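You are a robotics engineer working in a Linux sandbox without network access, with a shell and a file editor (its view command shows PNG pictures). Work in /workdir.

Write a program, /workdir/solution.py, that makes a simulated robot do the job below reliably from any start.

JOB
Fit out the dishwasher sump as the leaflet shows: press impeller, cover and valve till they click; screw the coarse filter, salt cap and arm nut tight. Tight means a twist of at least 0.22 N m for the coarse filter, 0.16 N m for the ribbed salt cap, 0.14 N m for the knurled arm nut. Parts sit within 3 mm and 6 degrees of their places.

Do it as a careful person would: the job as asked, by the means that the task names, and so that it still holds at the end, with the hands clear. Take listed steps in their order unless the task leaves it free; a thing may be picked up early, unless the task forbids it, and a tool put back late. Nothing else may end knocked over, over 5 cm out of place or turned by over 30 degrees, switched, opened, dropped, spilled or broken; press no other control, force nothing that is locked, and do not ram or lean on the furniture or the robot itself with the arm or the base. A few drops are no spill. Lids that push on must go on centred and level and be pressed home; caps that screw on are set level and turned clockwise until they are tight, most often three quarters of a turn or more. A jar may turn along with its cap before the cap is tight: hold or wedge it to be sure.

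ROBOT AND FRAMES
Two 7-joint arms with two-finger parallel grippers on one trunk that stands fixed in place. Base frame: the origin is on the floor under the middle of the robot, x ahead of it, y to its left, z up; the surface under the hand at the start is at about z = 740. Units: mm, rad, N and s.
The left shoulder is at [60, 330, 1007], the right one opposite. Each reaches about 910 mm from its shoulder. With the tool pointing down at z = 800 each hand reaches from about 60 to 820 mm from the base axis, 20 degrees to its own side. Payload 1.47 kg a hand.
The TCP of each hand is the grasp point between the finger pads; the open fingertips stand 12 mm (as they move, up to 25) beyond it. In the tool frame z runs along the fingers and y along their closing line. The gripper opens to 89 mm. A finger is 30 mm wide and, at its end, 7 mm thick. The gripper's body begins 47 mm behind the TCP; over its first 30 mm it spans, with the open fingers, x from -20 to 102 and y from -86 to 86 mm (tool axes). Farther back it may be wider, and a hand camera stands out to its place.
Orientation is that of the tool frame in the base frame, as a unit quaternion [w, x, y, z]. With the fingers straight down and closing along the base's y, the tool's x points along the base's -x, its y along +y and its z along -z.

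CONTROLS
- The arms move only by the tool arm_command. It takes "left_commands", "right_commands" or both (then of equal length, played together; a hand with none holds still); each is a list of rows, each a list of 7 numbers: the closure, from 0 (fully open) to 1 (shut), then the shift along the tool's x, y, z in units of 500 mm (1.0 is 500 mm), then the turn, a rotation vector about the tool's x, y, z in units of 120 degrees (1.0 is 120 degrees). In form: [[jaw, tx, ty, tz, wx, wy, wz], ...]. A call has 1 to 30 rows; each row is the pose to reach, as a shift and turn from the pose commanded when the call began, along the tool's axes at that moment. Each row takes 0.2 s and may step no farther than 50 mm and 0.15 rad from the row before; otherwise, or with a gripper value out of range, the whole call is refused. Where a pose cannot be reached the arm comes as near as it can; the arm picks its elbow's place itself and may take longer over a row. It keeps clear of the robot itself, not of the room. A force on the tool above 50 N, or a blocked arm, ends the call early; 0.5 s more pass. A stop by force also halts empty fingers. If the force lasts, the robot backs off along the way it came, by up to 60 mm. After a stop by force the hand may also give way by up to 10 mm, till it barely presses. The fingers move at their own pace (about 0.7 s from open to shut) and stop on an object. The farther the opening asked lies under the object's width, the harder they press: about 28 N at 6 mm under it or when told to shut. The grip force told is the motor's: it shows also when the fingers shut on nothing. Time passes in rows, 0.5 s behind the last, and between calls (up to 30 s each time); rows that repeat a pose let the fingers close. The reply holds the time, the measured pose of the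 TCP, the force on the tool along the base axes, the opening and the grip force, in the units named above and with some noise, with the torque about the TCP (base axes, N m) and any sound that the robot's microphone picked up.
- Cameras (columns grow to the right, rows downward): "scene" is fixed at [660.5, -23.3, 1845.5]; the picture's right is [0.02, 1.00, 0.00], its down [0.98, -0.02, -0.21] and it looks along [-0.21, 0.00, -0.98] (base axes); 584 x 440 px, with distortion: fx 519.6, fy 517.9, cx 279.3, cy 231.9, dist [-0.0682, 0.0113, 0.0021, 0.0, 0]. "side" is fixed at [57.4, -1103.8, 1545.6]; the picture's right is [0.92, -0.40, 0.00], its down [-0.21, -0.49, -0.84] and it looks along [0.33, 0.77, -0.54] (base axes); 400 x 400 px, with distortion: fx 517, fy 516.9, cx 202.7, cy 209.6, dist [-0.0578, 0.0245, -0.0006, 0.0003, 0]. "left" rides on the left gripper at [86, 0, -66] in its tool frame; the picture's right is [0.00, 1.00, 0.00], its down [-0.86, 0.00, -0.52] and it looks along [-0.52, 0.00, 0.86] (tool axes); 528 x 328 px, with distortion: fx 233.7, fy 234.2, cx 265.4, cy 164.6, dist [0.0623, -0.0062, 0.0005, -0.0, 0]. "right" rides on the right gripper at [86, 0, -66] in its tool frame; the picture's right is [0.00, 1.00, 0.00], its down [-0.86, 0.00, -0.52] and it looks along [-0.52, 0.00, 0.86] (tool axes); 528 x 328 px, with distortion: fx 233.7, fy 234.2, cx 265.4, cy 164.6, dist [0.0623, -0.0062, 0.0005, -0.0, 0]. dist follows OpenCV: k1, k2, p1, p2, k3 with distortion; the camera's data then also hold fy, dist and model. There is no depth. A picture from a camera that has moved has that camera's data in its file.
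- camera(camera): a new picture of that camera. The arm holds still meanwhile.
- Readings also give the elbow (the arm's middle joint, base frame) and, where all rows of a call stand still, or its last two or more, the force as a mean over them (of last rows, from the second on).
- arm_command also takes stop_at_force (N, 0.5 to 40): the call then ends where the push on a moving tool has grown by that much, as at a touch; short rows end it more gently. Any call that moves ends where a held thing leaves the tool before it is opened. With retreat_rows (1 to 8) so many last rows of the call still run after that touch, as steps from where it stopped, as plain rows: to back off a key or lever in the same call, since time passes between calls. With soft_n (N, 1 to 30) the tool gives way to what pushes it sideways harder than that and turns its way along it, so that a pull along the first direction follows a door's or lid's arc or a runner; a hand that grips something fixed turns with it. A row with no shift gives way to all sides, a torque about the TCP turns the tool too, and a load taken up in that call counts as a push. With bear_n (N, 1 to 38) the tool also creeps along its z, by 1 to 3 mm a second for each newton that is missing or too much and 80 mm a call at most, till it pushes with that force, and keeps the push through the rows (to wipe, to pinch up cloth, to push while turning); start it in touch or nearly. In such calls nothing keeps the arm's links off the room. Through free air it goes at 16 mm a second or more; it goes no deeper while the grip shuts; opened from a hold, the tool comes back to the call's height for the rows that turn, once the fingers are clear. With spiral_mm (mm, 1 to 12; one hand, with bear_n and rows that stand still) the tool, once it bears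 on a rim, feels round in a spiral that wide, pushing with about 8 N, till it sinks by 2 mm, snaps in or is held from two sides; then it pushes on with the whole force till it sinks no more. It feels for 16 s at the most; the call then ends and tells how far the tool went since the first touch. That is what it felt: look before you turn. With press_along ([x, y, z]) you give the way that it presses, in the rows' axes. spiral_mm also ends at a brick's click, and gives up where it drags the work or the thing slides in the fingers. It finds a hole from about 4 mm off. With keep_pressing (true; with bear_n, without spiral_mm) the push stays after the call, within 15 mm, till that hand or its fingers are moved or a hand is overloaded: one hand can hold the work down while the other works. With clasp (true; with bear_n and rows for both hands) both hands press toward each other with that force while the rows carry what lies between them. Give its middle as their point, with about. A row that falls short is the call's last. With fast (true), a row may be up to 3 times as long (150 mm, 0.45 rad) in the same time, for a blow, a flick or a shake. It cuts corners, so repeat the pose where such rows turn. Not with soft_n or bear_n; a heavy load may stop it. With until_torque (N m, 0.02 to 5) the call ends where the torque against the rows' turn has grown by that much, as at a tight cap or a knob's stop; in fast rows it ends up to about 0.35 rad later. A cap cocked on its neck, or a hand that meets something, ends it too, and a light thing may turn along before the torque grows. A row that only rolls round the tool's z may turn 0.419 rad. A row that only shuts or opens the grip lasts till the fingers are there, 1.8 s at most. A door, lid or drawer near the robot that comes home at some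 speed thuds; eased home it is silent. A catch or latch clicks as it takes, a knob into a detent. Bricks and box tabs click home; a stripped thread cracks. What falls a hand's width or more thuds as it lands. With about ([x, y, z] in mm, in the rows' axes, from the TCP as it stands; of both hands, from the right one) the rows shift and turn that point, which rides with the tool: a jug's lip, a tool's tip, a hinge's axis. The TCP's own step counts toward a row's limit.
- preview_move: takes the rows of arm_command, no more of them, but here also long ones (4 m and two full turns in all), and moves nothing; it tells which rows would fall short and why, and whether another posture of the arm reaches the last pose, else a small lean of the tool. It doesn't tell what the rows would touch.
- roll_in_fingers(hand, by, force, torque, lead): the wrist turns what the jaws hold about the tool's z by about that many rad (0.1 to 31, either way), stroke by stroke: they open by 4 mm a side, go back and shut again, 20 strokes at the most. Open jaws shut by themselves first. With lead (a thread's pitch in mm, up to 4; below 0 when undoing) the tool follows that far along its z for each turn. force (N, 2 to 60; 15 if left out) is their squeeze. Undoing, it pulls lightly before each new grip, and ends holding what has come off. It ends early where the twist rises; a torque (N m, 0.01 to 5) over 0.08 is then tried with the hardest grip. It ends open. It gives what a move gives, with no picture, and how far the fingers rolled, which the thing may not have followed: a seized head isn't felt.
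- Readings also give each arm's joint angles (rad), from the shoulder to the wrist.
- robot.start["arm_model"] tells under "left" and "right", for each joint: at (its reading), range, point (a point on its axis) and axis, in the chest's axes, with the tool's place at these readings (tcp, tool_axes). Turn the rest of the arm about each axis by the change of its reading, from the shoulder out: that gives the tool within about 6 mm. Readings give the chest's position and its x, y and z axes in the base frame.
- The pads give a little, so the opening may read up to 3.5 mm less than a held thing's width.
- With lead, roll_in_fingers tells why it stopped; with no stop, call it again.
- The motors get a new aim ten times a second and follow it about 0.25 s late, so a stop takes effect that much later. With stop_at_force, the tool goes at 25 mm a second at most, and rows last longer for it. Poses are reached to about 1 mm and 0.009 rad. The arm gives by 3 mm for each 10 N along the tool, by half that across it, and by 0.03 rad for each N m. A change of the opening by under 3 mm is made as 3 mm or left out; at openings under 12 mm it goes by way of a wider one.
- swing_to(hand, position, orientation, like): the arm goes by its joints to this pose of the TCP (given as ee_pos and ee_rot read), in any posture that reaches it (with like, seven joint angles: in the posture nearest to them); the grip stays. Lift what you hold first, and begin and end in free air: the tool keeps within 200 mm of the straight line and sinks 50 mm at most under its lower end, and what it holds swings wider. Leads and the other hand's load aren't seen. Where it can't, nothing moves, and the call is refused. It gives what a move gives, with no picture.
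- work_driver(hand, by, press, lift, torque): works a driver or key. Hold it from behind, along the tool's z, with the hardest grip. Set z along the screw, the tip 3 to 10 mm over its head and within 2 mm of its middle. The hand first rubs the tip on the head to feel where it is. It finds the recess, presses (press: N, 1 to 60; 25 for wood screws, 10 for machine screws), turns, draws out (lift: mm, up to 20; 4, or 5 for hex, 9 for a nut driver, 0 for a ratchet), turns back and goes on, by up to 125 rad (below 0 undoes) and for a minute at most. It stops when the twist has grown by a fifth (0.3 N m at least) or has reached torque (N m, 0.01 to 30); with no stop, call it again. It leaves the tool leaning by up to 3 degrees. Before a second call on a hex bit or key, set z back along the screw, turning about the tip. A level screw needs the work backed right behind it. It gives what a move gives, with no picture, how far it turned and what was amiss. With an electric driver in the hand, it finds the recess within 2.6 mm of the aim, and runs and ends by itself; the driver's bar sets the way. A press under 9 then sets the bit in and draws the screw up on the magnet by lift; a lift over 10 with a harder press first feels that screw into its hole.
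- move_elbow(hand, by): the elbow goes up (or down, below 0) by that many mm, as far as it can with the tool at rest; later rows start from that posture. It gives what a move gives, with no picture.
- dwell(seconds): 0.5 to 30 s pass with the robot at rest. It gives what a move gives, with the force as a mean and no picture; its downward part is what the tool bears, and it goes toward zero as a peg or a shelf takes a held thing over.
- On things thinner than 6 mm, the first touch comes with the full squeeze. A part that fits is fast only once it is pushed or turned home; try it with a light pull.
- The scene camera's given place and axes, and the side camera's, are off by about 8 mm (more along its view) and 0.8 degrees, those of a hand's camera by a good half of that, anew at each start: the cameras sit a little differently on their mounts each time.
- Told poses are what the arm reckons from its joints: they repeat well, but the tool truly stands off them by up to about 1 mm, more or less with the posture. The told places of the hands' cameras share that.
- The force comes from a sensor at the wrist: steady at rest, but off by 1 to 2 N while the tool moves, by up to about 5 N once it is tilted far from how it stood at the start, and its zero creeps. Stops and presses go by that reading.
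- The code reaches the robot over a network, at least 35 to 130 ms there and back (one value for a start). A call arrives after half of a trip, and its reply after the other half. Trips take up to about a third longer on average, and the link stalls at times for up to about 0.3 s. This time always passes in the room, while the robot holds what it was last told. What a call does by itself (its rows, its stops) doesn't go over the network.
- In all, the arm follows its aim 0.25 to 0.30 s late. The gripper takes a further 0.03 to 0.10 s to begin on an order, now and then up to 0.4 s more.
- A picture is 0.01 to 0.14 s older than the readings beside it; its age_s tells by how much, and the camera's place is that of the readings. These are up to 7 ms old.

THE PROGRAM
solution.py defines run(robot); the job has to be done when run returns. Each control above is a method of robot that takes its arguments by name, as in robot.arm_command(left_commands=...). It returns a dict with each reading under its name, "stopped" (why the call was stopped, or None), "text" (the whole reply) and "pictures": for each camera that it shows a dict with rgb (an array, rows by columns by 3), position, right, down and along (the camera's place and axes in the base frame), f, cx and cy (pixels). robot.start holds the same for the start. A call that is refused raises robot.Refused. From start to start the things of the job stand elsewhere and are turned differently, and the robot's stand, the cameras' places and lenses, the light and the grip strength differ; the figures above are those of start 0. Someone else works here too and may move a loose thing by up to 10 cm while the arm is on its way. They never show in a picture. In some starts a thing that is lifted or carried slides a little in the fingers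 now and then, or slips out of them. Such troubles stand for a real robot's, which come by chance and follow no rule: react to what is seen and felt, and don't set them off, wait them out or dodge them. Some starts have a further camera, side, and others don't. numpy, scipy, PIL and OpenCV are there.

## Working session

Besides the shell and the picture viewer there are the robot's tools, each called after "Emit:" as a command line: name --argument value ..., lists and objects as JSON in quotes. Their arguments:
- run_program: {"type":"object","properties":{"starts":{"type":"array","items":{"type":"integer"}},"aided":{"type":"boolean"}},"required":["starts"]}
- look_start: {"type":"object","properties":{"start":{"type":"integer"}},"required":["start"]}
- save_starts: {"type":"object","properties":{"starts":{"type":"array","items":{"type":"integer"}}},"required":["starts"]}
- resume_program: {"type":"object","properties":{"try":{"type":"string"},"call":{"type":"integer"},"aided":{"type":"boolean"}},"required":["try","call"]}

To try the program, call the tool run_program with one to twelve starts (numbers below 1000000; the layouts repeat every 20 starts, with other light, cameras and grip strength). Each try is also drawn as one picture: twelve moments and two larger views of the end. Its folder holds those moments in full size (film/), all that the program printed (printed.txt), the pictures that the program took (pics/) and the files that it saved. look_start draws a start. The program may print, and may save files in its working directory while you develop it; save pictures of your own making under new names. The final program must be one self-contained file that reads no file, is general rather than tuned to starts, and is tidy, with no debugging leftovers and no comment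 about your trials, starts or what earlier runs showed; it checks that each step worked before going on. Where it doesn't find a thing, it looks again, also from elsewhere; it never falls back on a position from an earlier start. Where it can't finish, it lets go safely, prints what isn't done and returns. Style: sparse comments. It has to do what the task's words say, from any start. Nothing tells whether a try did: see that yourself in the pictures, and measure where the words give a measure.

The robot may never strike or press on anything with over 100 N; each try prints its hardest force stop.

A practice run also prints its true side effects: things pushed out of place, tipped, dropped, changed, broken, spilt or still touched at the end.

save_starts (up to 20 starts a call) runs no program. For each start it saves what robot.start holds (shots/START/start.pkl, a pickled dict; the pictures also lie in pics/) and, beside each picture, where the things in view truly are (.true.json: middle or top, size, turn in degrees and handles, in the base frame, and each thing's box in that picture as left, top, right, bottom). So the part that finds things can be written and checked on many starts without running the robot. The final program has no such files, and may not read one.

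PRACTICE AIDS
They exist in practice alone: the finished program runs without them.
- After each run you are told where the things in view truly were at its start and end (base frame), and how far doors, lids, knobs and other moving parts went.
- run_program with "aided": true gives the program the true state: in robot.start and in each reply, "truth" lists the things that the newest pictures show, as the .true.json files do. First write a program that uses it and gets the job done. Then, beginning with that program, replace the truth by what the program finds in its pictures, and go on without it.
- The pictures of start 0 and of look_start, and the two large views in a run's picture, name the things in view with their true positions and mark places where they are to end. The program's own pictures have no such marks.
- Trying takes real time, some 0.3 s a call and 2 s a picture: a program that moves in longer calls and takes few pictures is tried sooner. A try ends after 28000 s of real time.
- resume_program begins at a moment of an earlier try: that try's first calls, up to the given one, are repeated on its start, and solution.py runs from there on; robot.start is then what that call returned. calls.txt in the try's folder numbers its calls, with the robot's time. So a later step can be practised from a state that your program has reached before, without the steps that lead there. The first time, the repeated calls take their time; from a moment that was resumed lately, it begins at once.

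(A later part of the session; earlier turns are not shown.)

```bash
cd /workdir/dev; ls; wc -l src/*; cat src/a_model.py
```

```text
base0.py
build.sh
dbg.py
e1.py
e2.py
e3.py
e4.py
e5.py
e6.py
ed.py
hfit.py
kin.py
lfit.py
m14L.npy
m14R.npy
model_fit.py
mont.py
mounts.pkl
off.py
quick.py
src
src_015
st.py
t1.py
util1.py
vis.py
  211 src/a_model.py
  251 src/b_vision.py
  207 src/c_arm.py
  120 src/d_bench.py
  228 src/e_lookout.py
  274 src/f_job.py
 1291 total
"""Fits out the dishwasher sump in the order of the leaflet. Units: mm, rad, N, N m."""
from contextlib import suppress
from dataclasses import dataclass
from itertools import product

import cv2
import numpy as np
from scipy.ndimage import gaussian_filter1d
from scipy.spatial.transform import Rotation

UP = np.array([0.0, 0.0, 1.0])
LEVEL = np.eye(3)
TABLE = 740.0
BOARD_HALF = np.array([160.0, 430.0])
BOARD_THICK = 22.0
DECK_HALF = np.array([85.0, 130.0])
DECK_HEIGHT = 50.0
CHAMFER = 0.6
WRIST_SWING = 2.45
PART_IN_TOOL = np.array([[0, 1, 0], [1, 0, 0], [0, 0, -1.0]])

# Places on the housing, from the middle of its deck.
PORT, WELL, SUMP, NECK, TOWER = (53, 30), (51, 90), (-33, 64), (-46, -92), (12, -30)

# Red over green, green over blue, log brightness over the board's; then their spreads.
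COLOURS = {
    "red": ((0.40, 0.05, 0.3), (0.15, 0.08, 1.0)),
    "orange": ((0.30, 0.17, 0.1), (0.13, 0.09, 1.0)),
    "yellow": ((0.08, 0.22, 0.4), (0.07, 0.10, 1.0)),
    "green": ((-0.11, 0.025, 0.0), (0.055, 0.035, 0.9)),
    "cream": ((0.03, 0.06, 1.0), (0.04, 0.03, 0.6)),
    "white": ((0.02, 0.03, 0.9), (0.04, 0.04, 0.7)),
    "grey": ((0.01, 0.02, 0.2), (0.04, 0.04, 0.6)),
    "steel": ((0.01, 0.02, 0.6), (0.06, 0.06, 1.5)),
    "black": ((0.03, 0.05, -0.9), (0.07, 0.08, 0.9)),
}


class Trouble(Exception):
    """A step went wrong in a way that another attempt may mend."""


def rot_z(angle):
    c, s = np.cos(angle), np.sin(angle)
    return np.array([[c, -s, 0], [s, c, 0], [0, 0, 1.0]])


def rotvec(matrix):
    return Rotation.from_matrix(matrix).as_rotvec()


def turned(vector):
    return cv2.Rodrigues(np.asarray(vector, float))[0]


def wrap(angle, period=2 * np.pi):
    return (angle + period / 2) % period - period / 2


def heading(rot):
    return np.arctan2(rot[1, 0], rot[0, 0])


def flat(vector):
    return np.linalg.norm(np.asarray(vector)[..., :2], axis=-1)


def tool(yaw, lean=0.0):
    """Fingers down with the camera toward yaw; lean tips the fingers toward the camera."""
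    return rot_z(yaw) @ turned([0, -lean, 0]) @ np.diag([1.0, -1.0, -1.0])


def fingertip(opening):
    """How far the fingertips stand beyond the TCP."""
    return np.sqrt(55 ** 2 - (opening / 2 - 9) ** 2) - 30


def finger_points(opening, side):
    tip, inner = fingertip(opening), opening / 2
    profile = [(inner, tip), (inner + 7, tip), (inner + 13, tip - 25), (inner + 22, tip - 38),
               (inner + 42, -47), (inner, -47)]
    return np.array([(x, side * y, z) for y, z in profile for x in (-15, 0, 15)])


def hand_points(opening):
    """Points on the outside of the gripper and its camera, in the tool frame."""
    body = [(x, y, -47) for x in (-20, 20) for y in (-50, -25, 0, 25, 50)]
    body += [(x, y, z) for x in (50, 76, 102) for y in (-25, 0, 25) for z in (-47, -95)]
    body += [(x, y, -150) for x, y in ((-85, 0), (0, 60), (0, -60))]
    return np.vstack([finger_points(opening, 1), finger_points(opening, -1), body])


def ring(radius, height, wall=0, middle=(0, 0)):
    """Edge points as (point, tangent, normal); with a normal, only shown where that wall is seen."""
    angle = np.linspace(0, 2 * np.pi, 4 * int(4 + radius / 4), endpoint=False)
    out = np.c_[np.cos(angle), np.sin(angle), 0 * angle]
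    return np.stack([np.r_[middle, height] + radius * out, np.cross(UP, out), wall * out], axis=1)


def stroke(start, end, height, spacing=7):
    start, end = np.r_[start, height], np.r_[end, height]
    length = flat(end - start)
    count = int(length / spacing) + 1
    return np.array([(start + (end - start) * (k + 0.5) / count, (end - start) / length, np.zeros(3))
                     for k in range(count)])


def rectangle(half, height, middle=(0, 0), spacing=7):
    corners = np.array([(1, 1), (-1, 1), (-1, -1), (1, -1), (1, 1)]) * half + middle
    return np.vstack([stroke(a, b, height, spacing) for a, b in zip(corners, corners[1:])])


class Shape:
    """How a thing looks: its edges, a ring of points in its colour, the turn that repeats it,
    and the prisms (half sizes, bottom, top) with which it hides its own edges."""

    def __init__(self, edges, colour, patch, period=0.0, bulk=()):
        self.edges, self.colour, self.period, self.bulk = np.vstack(edges), colour, period, bulk
        self.patch = ring(*patch)[::2, 0]
        self.size = flat(self.edges[:, 0]).max()
        self.spin = 0.1 if period else 0.0


def disc(radius, height, colour, hole=0.0):
    edges = [ring(radius, height - CHAMFER), ring(radius, 0, 1)]
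    if hole:
        edges.append(ring(hole, height - CHAMFER))
    if height < hole:
        edges.append(ring(hole, 0, -1))
    return Shape(edges, colour, ((radius + hole) / 2, height))


HOUSING = Shape([rectangle(DECK_HALF, 0), rectangle((45.4, 61.7), 4, SUMP, 12),
                 rectangle((42.7, 59), 4, SUMP, 12), ring(29.5, 0, 0, SUMP), ring(8.7, 0, 0, PORT),
                 ring(22, 8, 0, WELL), ring(18, 8, 0, WELL), ring(21.5, 18, 0, NECK), ring(17, 18, 0, NECK),
                 ring(15, 34, 0, TOWER), ring(7, 59, 0, TOWER)], "steel", (55, 0), 2 * np.pi)


@dataclass(eq=False)
class Part:
    name: str
    shape: Shape
    half: tuple           # half sizes in plan; one number for a round part
    height: float
    width: float          # across the grip, which lies along the part's x
    grip: float           # fingertips over the part's foot
    place: tuple
    entry: float          # foot over the deck where it first meets the housing
    rest: float           # the same where it rests before it is pressed or screwed
    seat: float           # the same when fitted
    fit: str = "lay"      # or "press" or "screw"
    torque: float = 0.0
    pitch: float = 0.0
    offset: float = 0.0   # of the grip from the middle, for a part taken by its wall
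    stand: float = 0.0    # height of its rests on the board
    foot: np.ndarray = None
    yaw: float = 0.0
    home: tuple = None          # foot and yaw at which it was last taken from the board
    lost_at: np.ndarray = None  # where to look for it after a mishap
    placed: bool = False
    fitted: bool = False

    @property
    def depth(self):
        """How far its foot hangs under the TCP."""
        return self.grip + fingertip(self.width)

    @property
    def key(self):
        """The direction in which the fingers must close, if there is one."""
        return self.yaw if self.shape.period else None

    @property
    def footprint(self):
        """Points that cover it in plan."""
        hx, hy = self.half[0], self.half[-1]
        points = np.array([(x, y, 0) for x in np.linspace(-hx, hx, 2 * int(hx / 12) + 3)
                           for y in np.linspace(-hy, hy, 2 * int(hy / 12) + 3)])
        return points if len(self.half) == 2 else points / np.maximum(flat(points) / hx, 1)[:, None]

    def solid(self, foot, yaw):
        return foot + self.height * UP, yaw, self.half, foot[2]


def kit():
    """The parts in the order of the leaflet."""
    valve = Shape([ring(10.9, 28.3), ring(11.5, 15, 1), ring(8.3, 0, 1)], "red", (6, 28.7))
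    impeller = Shape([ring(16.1, 0.8), ring(5.9, 23.7)], "white", (3, 24), bulk=[((6,), 0, 24)])
    micro = Shape([ring(28.6, 45.6), ring(25.6, 45.6), ring(28.6, 0, 1)], "steel", (27, 46))
    plate = Shape([rectangle((42, 58), 3), ring(33.5, 12), ring(29.3, 12)]
                  + [rectangle((11.6, 2.6), 21.6, (0, y), 2.5) for y in (-48, 48)], "steel", (31.4, 12), np.pi)
    coarse = Shape([ring(33, 38.8), ring(21.2, 39.1), ring(23.2, 0.5, 1)]
                   + [stroke((x, -25), (x, 25), 55.3, 4) for x in (-4.2, 4.2)], "green", (27, 40), np.pi,
                   [((3.5, 28), 40, 56), ((31,), 37, 40)])
    spray = Shape([stroke((21.2 * x, 15 * y), (9.2 * x, 115 * y), 13.3) for x in (-1, 1) for y in (-1, 1)]
                  + [stroke((-6, y), (6, y), 13.3, 2.5) for y in (-125, 125)] + [ring(7.8, 14)], "grey", (18, 14), np.pi)
    return [
        Part("check valve", valve, (11.5,), 28.7, 22.4, 19, PORT, 0, -15, -16, "press"),
        Part("pump impeller", impeller, (16,), 24, 12, 15.5, WELL, 8, -6, -7, "press"),
        Part("micro filter", micro, (28.6,), 46, 57, 38, SUMP, 0, -34, -34),
        Part("pump cover", disc(25.9, 22, "cream"), (26,), 22, 51.2, 8, WELL, 17, 1, 0, "press"),
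        Part("seal ring", disc(28.2, 4, "orange", 22.5), (28,), 4, 11.6, 0.8, NECK, 18, 16.4, 0, offset=22.2),
        Part("flat filter", plate, (42, 58), 22, 66.8, 4.5, SUMP, 12, 0, 0, stand=8),
        Part("ribbed salt cap", disc(27.2, 19, "grey"), (27,), 19, 54, 6, NECK, 18, 11, 5, "screw", 0.16, 3),
        Part("coarse filter", coarse, (33,), 56, 10, 42.5, SUMP, 12, -21.5, -23.3, "screw", 0.22),
        Part("bearing ring", disc(16.15, 7, "white", 7.4), (16,), 7, 32, 1, TOWER, 73, 34, 34),
        Part("short spray arm", spray, (21, 125), 14, 42, 2.5, TOWER, 73, 41, 41),
        Part("thrust washer", disc(13, 4, "yellow", 7.5), (13,), 4, 26, 0.6, TOWER, 73, 55, 55),
        Part("knurled arm nut", disc(14.7, 18, "black"), (14.6,), 18, 29.8, 5, TOWER, 73, 67, 60,
             "screw", 0.14, 1.5),
    ]
```

```bash
cd /workdir/dev; cat src/b_vision.py
```

```text
def plan_gap(points, solid):
    """The distance in plan from an upright prism, given as (middle of top, yaw, half sizes, bottom)."""
    top, yaw, half, _ = solid
    local = (points - top) @ rot_z(yaw)
    if len(half) == 1:
        return flat(local) - half[0]
    return (np.abs(local[..., :2]) - half).max(axis=-1)


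def chroma(rgb):
    total = rgb.sum(axis=-1) + 30
    return (rgb[..., 0] - rgb[..., 1]) / total, (rgb[..., 1] - rgb[..., 2]) / total


def is_blue(rgb):
    red, green = chroma(rgb)
    return (red < -0.035) & (green < -0.02) & (red + green < -0.08)


def perforated(rgb, region):
    shade = np.log(np.maximum(rgb.mean(axis=2), 5))
    grain = np.abs(cv2.GaussianBlur(shade, (0, 0), 0.7) - cv2.GaussianBlur(shade, (0, 0), 1.5))
    return region.any() and np.median(grain[region]) > 0.017


class View:
    """A picture and its camera; that of a hand also knows the tool's pose and hides the fingers."""

    def __init__(self, picture, arm=None):
        self.rgb = picture["rgb"].astype(np.float32)
        self.focal = np.array([picture["f"], picture.get("fy", picture["f"])])
        self.centre = np.array([picture["cx"], picture["cy"]])
        self.distortion = picture.get("dist", np.zeros(5))
        self.origin = np.array(picture["position"], float)
        self.axes = np.array([picture["right"], picture["down"], picture["along"]]).T
        self.mount = np.zeros(6)
        self.frame = np.pad(np.ones(np.array(self.rgb.shape[:2]) - 10, np.uint8), 5)
        self.usable = self.frame.copy()
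        blue = self.rgb[is_blue(self.rgb)]
        self.light = np.median(blue.mean(axis=1)) if len(blue) > 2000 else 80.0
        smooth = cv2.GaussianBlur(self.rgb, (0, 0), 0.7)
        self.faintest = np.clip(1.7 * np.percentile(np.linalg.norm(smooth[:, 2:] - smooth[:, :-2], axis=2), 30), 2, 4)
        if arm:
            self.mount, self.opening = arm.mount, arm.opening
            self.tool_rot = self.axes @ arm.camera_axes.T
            self.tool_pos = self.origin - self.tool_rot @ arm.camera_place - arm.bias * UP
            for side in (1, -1):
                finger = self.project(self.tool_pos + finger_points(arm.opening, side) @ self.tool_rot.T)
                hull = cv2.convexHull(finger.round().astype(np.int32))
                cv2.fillConvexPoly(self.usable, hull, 0)
                cv2.polylines(self.usable, [hull], True, 0, 7)

    def project(self, points, mount=None):
        mount = self.mount if mount is None else mount
        local = (points - self.origin - self.axes @ mount[:3]) @ (self.axes @ turned(mount[3:]))
        x, y = (np.clip(local[..., k] / np.maximum(local[..., 2], 1), -2, 2) for k in (0, 1))
        k1, k2, p1, p2, k3 = self.distortion
        r2 = x * x + y * y
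        held = np.minimum(r2, 2.5)
        gain = 1 + held * (k1 + held * (k2 + held * k3))
        return self.centre + self.focal * np.stack([x * gain + 2 * p1 * x * y + p2 * (r2 + 2 * x * x),
                                                    y * gain + 2 * p2 * x * y + p1 * (r2 + 2 * y * y)], axis=-1)

    def sample(self, pixels):
        """The colours at a 2D array of pixels, and whether each may be used."""
        pixels = pixels.astype(np.float32)
        return (cv2.remap(self.rgb, pixels, None, cv2.INTER_CUBIC, borderMode=cv2.BORDER_REPLICATE),
                cv2.remap(self.usable, pixels, None, cv2.INTER_NEAREST) > 0)

    def plan(self, xs, ys, height):
        """The picture as it would lie on a level plane."""
        return self.sample(self.project(np.stack(np.broadcast_arrays(xs[:, None], ys, height), axis=-1)))

    def shows(self, points, solids=()):
        pixels = self.project(points)[None].astype(np.float32)
        framed, free = (cv2.remap(mask, pixels, None, cv2.INTER_NEAREST)[0] > 0 for mask in (self.frame, self.usable))
        seen = free | framed & (np.abs((points - self.tool_pos) @ self.tool_rot[:, 1]) < self.opening / 2 - 0.5)
        rise = (self.origin - points) / (self.origin - points)[:, 2:]
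        for solid in solids:
            room = solid[0][2] - points[:, 2]
            heights = np.linspace(np.maximum(solid[3] - points[:, 2], 0), room, 6)
            crossed = (plan_gap(points + heights[..., None] * rise, solid) < 2).any(axis=0)
            seen &= ~(crossed & (room > 4.5))
        return seen

    def likeness(self, rgb, colour):
        features = np.stack([*chroma(rgb), np.log(np.maximum(rgb.mean(axis=-1), 5) / self.light)], axis=-1)
        middle, spread = COLOURS[colour]
        return np.exp(-0.5 * (((features - middle) / spread) ** 2).sum(axis=-1))

    def edges_near(self, points, tangents, window):
        """For each point the nearest marked edge across its tangent: pixel, normal, and if there is one."""
        pixels = self.project(points)
        normals = (self.project(points + 0.5 * tangents) - pixels)[:, ::-1] * (1, -1)
        normals /= np.linalg.norm(normals, axis=1, keepdims=True) + 1e-9
        steps = np.arange(-window - 2, window + 2.1, 0.5)
        across, along = pixels[:, None] + steps[:, None] * normals[:, None], normals[:, None, ::-1] * (1, -1)
        left, middle, right = (self.sample(across + k * along)[0] for k in (-1, 0, 1))
        slope = np.linalg.norm(gaussian_filter1d(left + 2 * middle + right, 1.0, axis=1, order=1), axis=2) / 2
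        skew = np.linalg.norm(gaussian_filter1d(left - right, 1.0, axis=1), axis=2)[:, 4:-4] / 2
        before, at, after = slope[:, 3:-5], slope[:, 4:-4], slope[:, 5:-3]
        peaks = (at >= before) & (at > after) & (at > self.faintest) & (skew < 0.4 * at)
        merit = peaks * np.sqrt(at) * np.exp(-(steps[4:-4] / window) ** 2)
        best = np.arange(len(points)), merit.argmax(axis=1)
        bend = np.minimum((before - 2 * at + after)[best], -1e-6)
        shift = steps[4:-4][best[1]] + 0.25 * (before - after)[best] / bend
        return pixels + shift[:, None] * normals, normals, merit.max(axis=1) > 0


@dataclass
class Sighting:
    foot: np.ndarray
    rot: np.ndarray
    shown: float = 0.0    # share of the thing's edges that lie in view
    support: float = 0.0  # share of those that the picture has
    colour: float = 0.0
    matches: tuple = None

    @property
    def yaw(self):
        return heading(self.rot)

    @property
    def tilt(self):
        return np.arccos(min(self.rot[2, 2], 1))

    @property
    def score(self):
        return self.support * min(self.shown / 0.5, 1) * min(self.colour / 0.7, 1) ** 0.3


def robust_solve(residuals, values, spread, scale):
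    """Least squares that ignores outliers; each value is drawn toward zero, less the wider its spread."""
    values, free = values.copy(), np.flatnonzero(spread)
    for _ in range(4):
        miss = residuals(values)
        slopes = np.array([(residuals(values + 1e-4 * np.eye(len(values))[k]) - miss) / 1e-4 for k in free])
        weighted = slopes / (1 + (miss / scale) ** 2) / (2 * scale) ** 2
        pull = spread[free] ** -2.0
        values[free] -= np.linalg.solve(weighted @ slopes.T + np.diag(pull), weighted @ miss + pull * values[free])
    return values


def fit(view, shape, foot, rot, spread, solids=(), windows=(4, 3, 2, 1.5), pivot=0.0):
    """Moves a shape onto the picture's edges; spread is its freedom along and about its own axes."""
    def pose(values):
        new = rot @ turned(values[3:])
        return foot + rot @ (values[:3] + pivot * UP) - pivot * new[:, 2], new

    def residuals(values):
        origin, axes = pose(values)
        return ((view.project(origin + model @ axes.T) - pixels) * normals).sum(axis=1)

    values = np.zeros(6)
    for window in windows:
        origin, axes = pose(values)
        points, tangents, walls = (shape.edges @ axes.T).transpose(1, 0, 2)
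        points = points + origin
        facing = (walls * (view.origin - points)).sum(axis=1) >= 25 * np.linalg.norm(walls, axis=1)
        own = [(origin + top * UP, heading(axes), half, origin[2] + low) for half, low, top in shape.bulk]
        seen = facing & view.shows(points, [*solids, *own])
        pixels, normals, found = view.edges_near(points, tangents, window)
        model, pixels, normals = (a[seen & found] for a in (shape.edges[:, 0], pixels, normals))
        if len(model) < 8:
            return Sighting(origin, axes, seen.sum() / facing.sum())
        values = robust_solve(residuals, values, np.array(spread, float), window / 5)
    origin, axes = pose(values)
    patch = origin + shape.patch @ axes.T
    likeness = view.likeness(view.sample(view.project(patch)[None])[0][0], shape.colour)[view.shows(patch, solids)]
    return Sighting(origin, axes, seen.sum() / facing.sum(), (np.abs(residuals(values)) < 0.8).sum() / seen.sum(),
                    np.median(likeness) if len(likeness) else 0.0, (model, pixels, normals))


def edge_maps(rgb, usable):
    """For eight directions, how well an edge at each cell runs that way."""
    dx, dy = np.gradient(cv2.GaussianBlur(rgb, (0, 0), 0.7), axis=(0, 1))
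    twice = ((dx + 1j * dy) ** 2).sum(axis=2) * usable / ((dx * dx + dy * dy).sum(axis=2) + 60)
    return [cv2.GaussianBlur((-twice * np.exp(-1j * sector * np.pi / 4)).real.astype(np.float32), (0, 0), 0.8)
            for sector in range(8)]


def candidates(view, shape, middle, span, count=4, tilt=LEVEL):
    """Likely poses (foot, rot) of a shape at the height of middle and within span, so tilted and turned any way."""
    cell = max(1.0, shape.size / 40)
    margin = int(np.linalg.norm(shape.edges[:, 0], axis=1).max() / cell) + 2
    xs, ys = (c + cell * np.arange(-int(s / cell) - margin, int(s / cell) + margin + 1) for c, s in zip(middle, span))
    edges = shape.edges[~shape.edges[:, 2].any(axis=1)]
    edges = edges[::len(edges) // 64 + 1]
    yaws = np.arange(0, (shape.period if tilt is LEVEL else 2 * np.pi) + 1e-6, 2 * cell / shape.size)
    rots = np.array([rot_z(yaw) @ tilt for yaw in yaws])
    points, tangents = (a @ rots.transpose(0, 2, 1) for a in (np.vstack([edges[:, 0], shape.patch]), edges[:, 1]))
    tangents -= tangents[..., 2:] * (view.origin - middle) / (view.origin - middle)[2]
    sectors = np.round(np.arctan2(tangents[..., 1], tangents[..., 0]) * 8 / np.pi).astype(int) % 8
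    cells = np.round(points[..., :2] / cell).astype(int) + margin
    rows, columns = len(xs) - 2 * margin, len(ys) - 2 * margin
    outline, colour = np.zeros((2, len(yaws), (rows + 1) // 2, (columns + 1) // 2), np.float32)
    storeys = np.round(points[0, :, 2] / (3 * cell))
    for storey in np.unique(storeys):
        rgb, usable = view.plan(xs, ys, middle[2] + points[0, storeys == storey, 2].mean())
        directions, likeness = edge_maps(rgb, usable), view.likeness(rgb, shape.colour) * usable
        for k, n in product(range(len(yaws)), np.flatnonzero(storeys == storey)):
            total, layer = (outline, directions[sectors[k, n]]) if n < len(edges) else (colour, likeness)
            i, j = cells[k, n]
            total[k] += layer[i:i + rows:2, j:j + columns:2]
    scores = outline * np.minimum(colour / len(shape.patch) + 0.05, 0.4)
    best, score, found = scores.argmax(axis=0), scores.max(axis=0), []
    for _ in range(count):
        i, j = np.unravel_index(score.argmax(), score.shape)
        found.append((np.array([xs[margin + 2 * i], ys[margin + 2 * j], middle[2]]), rots[best[i, j]]))
        score[max(i - 3, 0):i + 4, max(j - 3, 0):j + 4] = -np.inf
    return found


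def calibrate(views, sightings, deck_height):
    """The hand camera's true seat on its mount, from views of the housing with the hand turned."""
    guess = np.r_[np.mean([s.foot[:2] for s in sightings], axis=0), deck_height]

    def residuals(values):
        origin, axes = guess + np.r_[values[6:8], 0], rot_z(sightings[0].yaw + values[8])
        return np.concatenate([((view.project(origin + model @ axes.T, values[:6]) - pixels) * normals).sum(axis=1)
                               for view, (model, pixels, normals) in zip(views, [s.matches for s in sightings])])

    values = np.zeros(9)
    for scale in (5, 1, 0.4):
        values = robust_solve(residuals, values, np.array([4, 4, 4, 0.01, 0.01, 0.01, 20, 20, 0.1]), scale)
    return values[:6], guess + np.r_[values[6:8], 0], sightings[0].yaw + values[8]


def find_board(views):
    """The blue board's middle and yaw, and the share of it that shows."""
    cell, height = 5.0, TABLE + BOARD_THICK
    grid = np.arange(-750, 751, cell)
    plans = [view.plan(grid + 550, grid, height) for view in views]
    blue = np.max([is_blue(rgb) & usable for rgb, usable in plans], axis=0).astype(np.float32)
    size = (2 * BOARD_HALF[::-1] / cell).astype(int) + 1
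    results = []
    for yaw in np.radians(np.arange(-30, 31, 2)):
        spin = cv2.getRotationMatrix2D((len(grid) // 2, len(grid) // 2), -np.degrees(yaw), 1)
        straight = cv2.warpAffine(blue, spin, blue.shape)
        share = cv2.blur(straight, tuple(size - 4)) + cv2.blur(straight, tuple(size))
        score = cv2.GaussianBlur(share - cv2.blur(straight, tuple(size + 12)), (0, 0), 2)
        i, j = np.unravel_index(score.argmax(), score.shape)
        results.append((score[i, j], rot_z(yaw) @ [grid[i], grid[j], height] + [550, 0, 0], yaw, share[i, j] / 2))
    return max(results, key=lambda r: r[0])[1:]


def search(view, shape, middle, span, spread, solids=(), windows=(4, 3, 2, 1.5), known=()):
    """Sightings of an upright shape around middle and at known poses, the best first."""
    sightings = [fit(view, shape, foot, rot, spread, solids, windows)
                 for foot, rot in [*candidates(view, shape, middle, span), *known]]
    return sorted(sightings, key=lambda s: -s.score)
```

```bash
cd /workdir/dev; cat src/c_arm.py src/d_bench.py
```

```text
class Linkage:
    """The arm's kinematics, to foresee where the elbow will go."""

    def __init__(self, start, side):
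        model = start["arm_model"][side]
        origin, axes = np.array(start["chest position"]), np.array(start["chest axes"])
        self.zero = np.array(model["at"])
        self.points = np.array(model["point"]) @ axes + origin
        self.axes = np.array(model["axis"]) @ axes
        self.axes /= np.linalg.norm(self.axes, axis=1, keepdims=True)
        self.tcp = np.array(model["tcp"]) @ axes + origin
        self.tool = Rotation.from_matrix((np.array(model["tool_axes"]) @ axes).T).as_matrix()

    def forward(self, joints):
        rot, shift, points, axes = np.eye(3), np.zeros(3), [], []
        for point, axis, angle in zip(self.points, self.axes, joints - self.zero):
            points.append(rot @ point + shift)
            axes.append(rot @ axis)
            step = turned(axis * angle)
            shift, rot = shift + rot @ (point - step @ point), rot @ step
        return rot @ self.tcp + shift, rot @ self.tool, np.array(points), np.array(axes)

    def solve(self, joints, pos, rot, locked=None):
        joints = np.array(joints, float)
        for _ in range(30):
            p, r, points, axes = self.forward(joints)
            miss = np.r_[pos - p, 300 * cv2.Rodrigues(rot @ r.T)[0].ravel()]
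            if np.linalg.norm(miss) < 2:
                break
            jac = np.vstack([np.cross(axes, p - points).T, 300 * axes.T])
            if locked is not None:
                jac[:, locked] = 0
            step = np.linalg.solve(jac.T @ jac + 50 * np.eye(7), jac.T @ miss)
            joints += step / max(1, np.abs(step).max() / 0.2)
        return joints

    def outermost(self, joints, poses):
        """How far to its side the elbow's housing gets while the tool follows the poses."""
        reach = []
        for pos, rot in poses:
            joints = self.solve(joints, pos, rot)
            _, _, points, axes = self.forward(joints)
            reach.append(abs(points[3][1]) + 80 * abs(axes[3][1]) + 50)
        return max(reach)


class Arm:
    def __init__(self, robot, side):
        self.robot, self.side = robot, side
        self.sign = 1 if side == "left" else -1
        self.linkage = Linkage(robot.start, side)
        self.shoulder = self.linkage.points[0]
        self.mount = np.zeros(6)
        self.bias = 0.0
        self.jaw = 0.0
        self.load, self.hold = None, None
        self.heard = ""
        self.read(robot.start)
        camera = View(robot.start["pictures"][side])
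        self.camera_place = self.rot.T @ (camera.origin - self.pos)
        self.camera_axes = self.rot.T @ camera.axes

    def read(self, reply):
        def get(name):
            return np.array(reply[f"{self.side}_{name}"], float)

        self.reply = reply
        self.pos, self.joints = get("ee_pos") - self.bias * UP, get("joint angles")
        self.rot = Rotation.from_quat(np.roll(get("ee_rot"), -1)).as_matrix()
        self.force, self.torque = get("wrist_force"), get("torque")
        self.opening, self.squeeze = float(get("grip_width")), float(get("finger_force"))
        self.heard += "".join(t for t in reply["text"].splitlines() if t.startswith("heard"))
        return reply

    def bearing(self, pos):
        return np.arctan2(*(pos - self.shoulder)[1::-1])

    @property
    def yaw(self):
        """The camera's direction, counted on the turn that the wrist is on."""
        rough = self.bearing(self.pos) + self.sign * self.joints[6]
        return rough + wrap(heading(self.rot) - rough)

    def ceiling(self, pos):
        """The greatest height at which the upright tool gets to this spot."""
        out = max(np.linalg.norm((pos - self.shoulder)[:2]) - 76, 0)
        return self.shoulder[2] - 247 + np.sqrt(max(643 ** 2 - out ** 2, 0))

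    def within_reach(self, pos):
        pos = np.array(pos, float)
        while self.ceiling(pos) < pos[2]:
            pos -= rot_z(self.bearing(pos)) @ [5, 0, 0]
        return pos

    def look(self):
        return View(self.robot.camera(camera=self.side)["pictures"][self.side], self)

    def command(self, rows, **options):
        rows = [[float(v) for v in row] for row in rows]
        return self.read(self.robot.arm_command(**{f"{self.side}_commands": rows}, **options))

    def follow(self, poses, step=35.0, **options):
        """Runs through the poses in rows no longer than step; tells whether it got to the last."""
        poses = poses + poses[-1:]
        for _ in range(12):
            path = [(self.pos, self.rot)]
            for goal, axes in poses:
                (pos, rot), turn = path[-1], rotvec(path[-1][1].T @ axes)
                count = int(max(np.linalg.norm(goal - pos) / step, np.linalg.norm(turn) / 0.14)) + 1
                path += [(pos + (goal - pos) * t, rot @ turned(turn * t)) for t in np.arange(1, count + 1) / count]
            rows = [np.r_[self.jaw, self.rot.T @ (p - self.pos) / 500, rotvec(self.rot.T @ r) / np.radians(120)]
                    for p, r in path[1:15]]
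            stopped, poses = self.command(rows, **options)["stopped"], path[15:]
            if stopped and (self.load or "left the tool" not in stopped):
                return False
            if stopped:
                poses = path[min(range(len(rows) + 1), key=lambda k: np.linalg.norm(path[k][0] - self.pos)):]
            if not poses:
                return True
        return False

    def line(self, pos, rot=None, **options):
        return self.follow([(pos, self.rot if rot is None else rot)], **options)

    def nudge(self, way, force, steps, unloaded):
        """Small steps along way until the tool pushes with the force; it yields to what pushes it aside."""
        for _ in range(steps):
            felt = self.force - unloaded
            if -felt @ way > force:
                return
            self.line(self.pos + 0.8 * way + 0.15 * (felt - (felt @ way) * way))

    def settle(self, pos, rot, within=0.6):
        """Closes in on a pose; the last misses are only halved, since the joints move in steps."""
        for _ in range(4):
            miss, turn = pos - self.pos, rotvec(self.rot.T @ rot)
            if np.linalg.norm(miss) < within and np.linalg.norm(turn) < 0.012:
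                return
            if not self.line(pos - miss * 0.5 * (np.linalg.norm(miss) < 1.5),
                             rot if np.linalg.norm(turn) > 0.012 else self.rot @ turned(turn / 2), step=12):
                break
        if np.linalg.norm(pos - self.pos) > 2.5:
            raise Trouble(f"the {self.side} hand did not get to its place")

    def reach_down(self, pos, rot, within=0.6):
        """Comes down gently where nothing should be in the way."""
        if not self.line(pos, rot, stop_at_force=7) and self.pos[2] > pos[2] + 1.5:
            self.rise(20)
            raise Trouble(f"the {self.side} hand met something")
        self.settle(pos, rot, within)

    def rise(self, by):
        """Straight up, also out of a push that has left the arm's aim under the tool."""
        goal = self.pos + by * UP
        for _ in range(3):
            if not self.line(goal, step=20):
                raise Trouble(f"the {self.side} hand was stopped as it rose")
            if self.pos[2] > goal[2] - 2:
                return

    def jaws(self, opening):
        self.jaw = float(np.clip(1 - opening / 89, 0, 1))
        self.command([[self.jaw] + [0] * 6])

    def open_for(self, part):
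        """Has the next move open the jaws a little wider than the part."""
        self.jaw = 1 - (part.width + (8 if part.offset else 14)) / 89

    def holds(self, part):
        return abs(self.opening - part.width) < 2 and self.squeeze > 10

    def release(self):
        part, self.load = self.load, None
        self.bear(1, 3)
        self.jaws(part.width + 10)

    def bear(self, force, rows=6, **options):
        self.command([[self.jaw] + [0] * 6] * rows, bear_n=force, **options)

    def lower(self, height, force=6):
        """Creeps down until the tool bears, or is plainly under the height where it should."""
        for _ in range(4):
            before = self.pos[2]
            self.bear(force, int(np.clip((before - height) / (0.38 * force) + 4, 4, 30)))
            if before - self.pos[2] < 0.7 or self.force[2] > force / 2 or self.pos[2] < height - 4:
                return

    def twist(self, angle, torque, pace):
        """Turns clockwise with a light push; tells whether the twist rose to the torque."""
        turns = np.arange(pace, angle + pace, pace)[:30]
        self.command([[self.jaw, 0, 0, 0, 0, 0, t / np.radians(120)] for t in turns],
                     bear_n=4, until_torque=torque + max(self.torque[2], 0))
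        return "torque" in (self.reply["stopped"] or "")

    def tuck_elbow(self, poses, limit):
        """Swivels the elbow first if the poses would take it out beyond the limit."""
        if self.linkage.outermost(self.joints, poses) <= limit:
            return
        postures = []
        for swivel in (0.0, -0.3, 0.3, -0.6):
            guess = self.joints + (self.joints[2] - swivel) * np.array([1, 0, -1, 0, 0, 0, 0])
            postures.append(self.linkage.solve(guess, self.pos, self.rot, locked=2))
        best = min(postures, key=lambda q: max(self.linkage.outermost(q, poses), limit - 10))
        if abs(best[2] - self.joints[2]) > 0.08:
            self.read(self.robot.swing_to(
                hand=self.side, position=(self.pos + self.bias * UP).tolist(), like=best.tolist(),
                orientation=np.roll(Rotation.from_matrix(self.rot).as_quat(), 1).tolist()))
class Bench:
    """What stands where, and hand poses and paths that keep clear of it."""

    def __init__(self, parts):
        self.parts = parts
        self.board, self.board_yaw = None, 0.0
        self.deck, self.deck_yaw = None, 0.0
        self.rests = []

    @property
    def floor(self):
        return self.deck[2] - DECK_HEIGHT

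    def levels(self, part):
        """The heights at which a loose part may lie."""
        return self.floor + np.unique([-BOARD_THICK, 0, part.stand, DECK_HEIGHT])

    def on_deck(self, place, height=0.0):
        return self.deck + rot_z(self.deck_yaw) @ np.r_[place, height]

    def on_board(self, points):
        return (points - self.board) @ rot_z(self.board_yaw)

    def move_deck(self, middle, yaw):
        self.deck[:2], turn = middle[:2], wrap(yaw - self.deck_yaw)
        self.deck_yaw += turn
        for part in self.parts:
            if part.placed:
                part.foot, part.yaw = self.on_deck(part.place, part.seat), part.yaw + turn

    def housing_shape(self):
        """The housing with the round parts that it already holds."""
        edges = [p.shape.edges + [np.r_[p.place, p.seat], np.zeros(3), np.zeros(3)]
                 for p in self.parts if p.fitted and p.fit != "lay" and not p.shape.period]
        return Shape([HOUSING.edges] + edges, HOUSING.colour, (55, 0), HOUSING.period)

    def solids(self, without=()):
        fixed = [((0, 0), 0, DECK_HALF), ((25, -141), -12, (12, 12)), (SUMP, 4, (46, 62)), (WELL, 8, (22,)),
                 (NECK, 18, (22,)), (TOWER, 34, (18,)), (TOWER, 59, (7,)), (TOWER, 73, (4,))]
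        return ([(self.on_deck(place, top), self.deck_yaw, half, self.floor) for place, top, half in fixed]
                + [p.solid(p.foot, p.yaw) for p in self.parts if p.foot is not None and p not in without])

    def taken(self, part, foot, without):
        """Whether something else is known to be where the part seems to be."""
        if foot[2] < self.floor + DECK_HEIGHT / 2:
            return any(plan_gap(foot, s) < min(part.half) / 2 and s[3] < self.floor + 30 for s in self.solids(without))
        return any(p.fitted and flat(p.foot - foot) < 12 and abs(p.shape.size - part.shape.size) < 6
                   for p in self.parts)

    def clearance(self, points, without=()):
        """The least gap to the things, to the leaflet behind the board and to the walls beside it."""
        local = self.on_board(points)
        gaps = [BOARD_HALF[0] + 25 + 0.6 * (points[:, 2] - TABLE) - local[:, 0],
                BOARD_HALF[1] + 130 - np.abs(local[:, 1])]
        gaps += [np.maximum(plan_gap(points, s), points[:, 2] - s[0][2]) for s in self.solids(without)]
        return min(gap.min() for gap in gaps)

    def clear_height(self, arm, spot, rot):
        """The height of the TCP at which the hand and its load graze what stands at this spot."""
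        body = [hand_points(arm.opening), hand_points(89 * (1 - arm.jaw))]
        if arm.load:
            body.append(arm.hold + arm.load.footprint @ PART_IN_TOOL)
        points = np.r_[spot[:2], 0] + np.vstack(body) @ rot.T
        heights = [self.floor - points[:, 2].min()]
        for solid in self.solids([arm.load]):
            near = plan_gap(points, solid) < 22
            if near.any():
                heights.append(solid[0][2] - points[near, 2].min())
        return max(heights)

    def travel(self, arm, pos, yaw):
        """Up, across at a height that clears everything, and down to the pose."""
        start, start_yaw = arm.pos, arm.yaw
        count = int(max(flat(pos - start) / 30, abs(yaw - start_yaw) / 0.13)) + 1
        share = np.arange(count + 1) / count
        spots = start + share[:, None] * (pos - start)
        rots = [tool(start_yaw + t * (yaw - start_yaw)) for t in share]
        needed = np.array([self.clear_height(arm, s, r) for s, r in zip(spots, rots)])
        tallest = max([0] + [p.height for p in self.parts if not p.placed and p is not arm.load])
        hanging = arm.hold[2] if arm.load else fingertip(0)
        height = max(needed.max() + 15, self.floor + tallest + hanging + 8, min(start[2], pos[2]))
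        level = np.linspace(max(start[2], height), max(pos[2], height), count + 1)
        level = np.maximum(np.minimum(level, [arm.ceiling(s) for s in spots]), needed + 6)
        poses = [(np.r_[s[:2], z], r) for s, z, r in zip(spots, level, rots)]
        if level[0] > start[2] + 2:
            arm.rise(level[0] - start[2])
        arm.tuck_elbow(poses[1::2] + [(pos, rots[-1])], arm.sign * self.board[1] + BOARD_HALF[1] + 140)
        if not arm.follow(poses[1:] + poses[-1:] + [(pos, rots[-1])]):
            raise Trouble(f"the {arm.side} hand was stopped on its way")
        if np.linalg.norm(arm.pos - pos) > 3:
            arm.settle(pos, rots[-1], within=2)

    def best_yaw(self, arm, foot, part=None, key=None, liked=None):
        """(gap, yaw) for the open hand at a part's foot; with key, the fingers close along that."""
        middle = arm.bearing(foot)
        liked = arm.yaw if liked is None else liked
        if key is None:
            options = middle + np.radians(np.arange(-135, 136, 15))
        else:
            options = [y for y in wrap(key) + np.pi * (np.arange(-3, 3) + 0.5) if abs(y - middle) < 2.6]
        body = hand_points(part.width + 14) - (0, part.offset, part.depth) if part else hand_points(0) - 24 * UP
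        gaps = [(self.clearance(foot + body @ tool(y).T, [part]), y) for y in options]
        return max(gaps, key=lambda g: min(g[0], 10) - abs(g[1] - liked))

    def free_spot(self, arms, near, part=None):
        """A place on the board where these hands can set the part down and take it, or touch the board."""
        room = part.footprint if part else ring(15, 0)[:, 0]
        xs, ys = (np.arange(-h + r + 8, h - r - 7, 12) for h, r in zip(BOARD_HALF, room.max(axis=0)))
        grid = np.stack(np.broadcast_arrays(xs[:, None], ys, 0), axis=-1).reshape(-1, 3)
        spots = self.board + grid @ rot_z(self.board_yaw).T
        covered = spots[:, None] + room @ rot_z(self.board_yaw).T
        gaps = np.min([plan_gap(covered, s).min(axis=1) for s in self.solids([part]) + self.rests], axis=0)
        key = self.board_yaw if part and part.shape.period else None
        for spot in sorted(spots[gaps > 14], key=lambda s: flat(s - near)):
            if all(self.reaches(a, spot + 130 * UP) and self.best_yaw(a, spot, part, key)[0] > 8 for a in arms):
                return spot
        raise Trouble("there is no free spot on the board")

    def reaches(self, arm, pos):
        return arm.ceiling(pos) > pos[2] and arm.sign * self.on_board(pos)[1] > -170
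```

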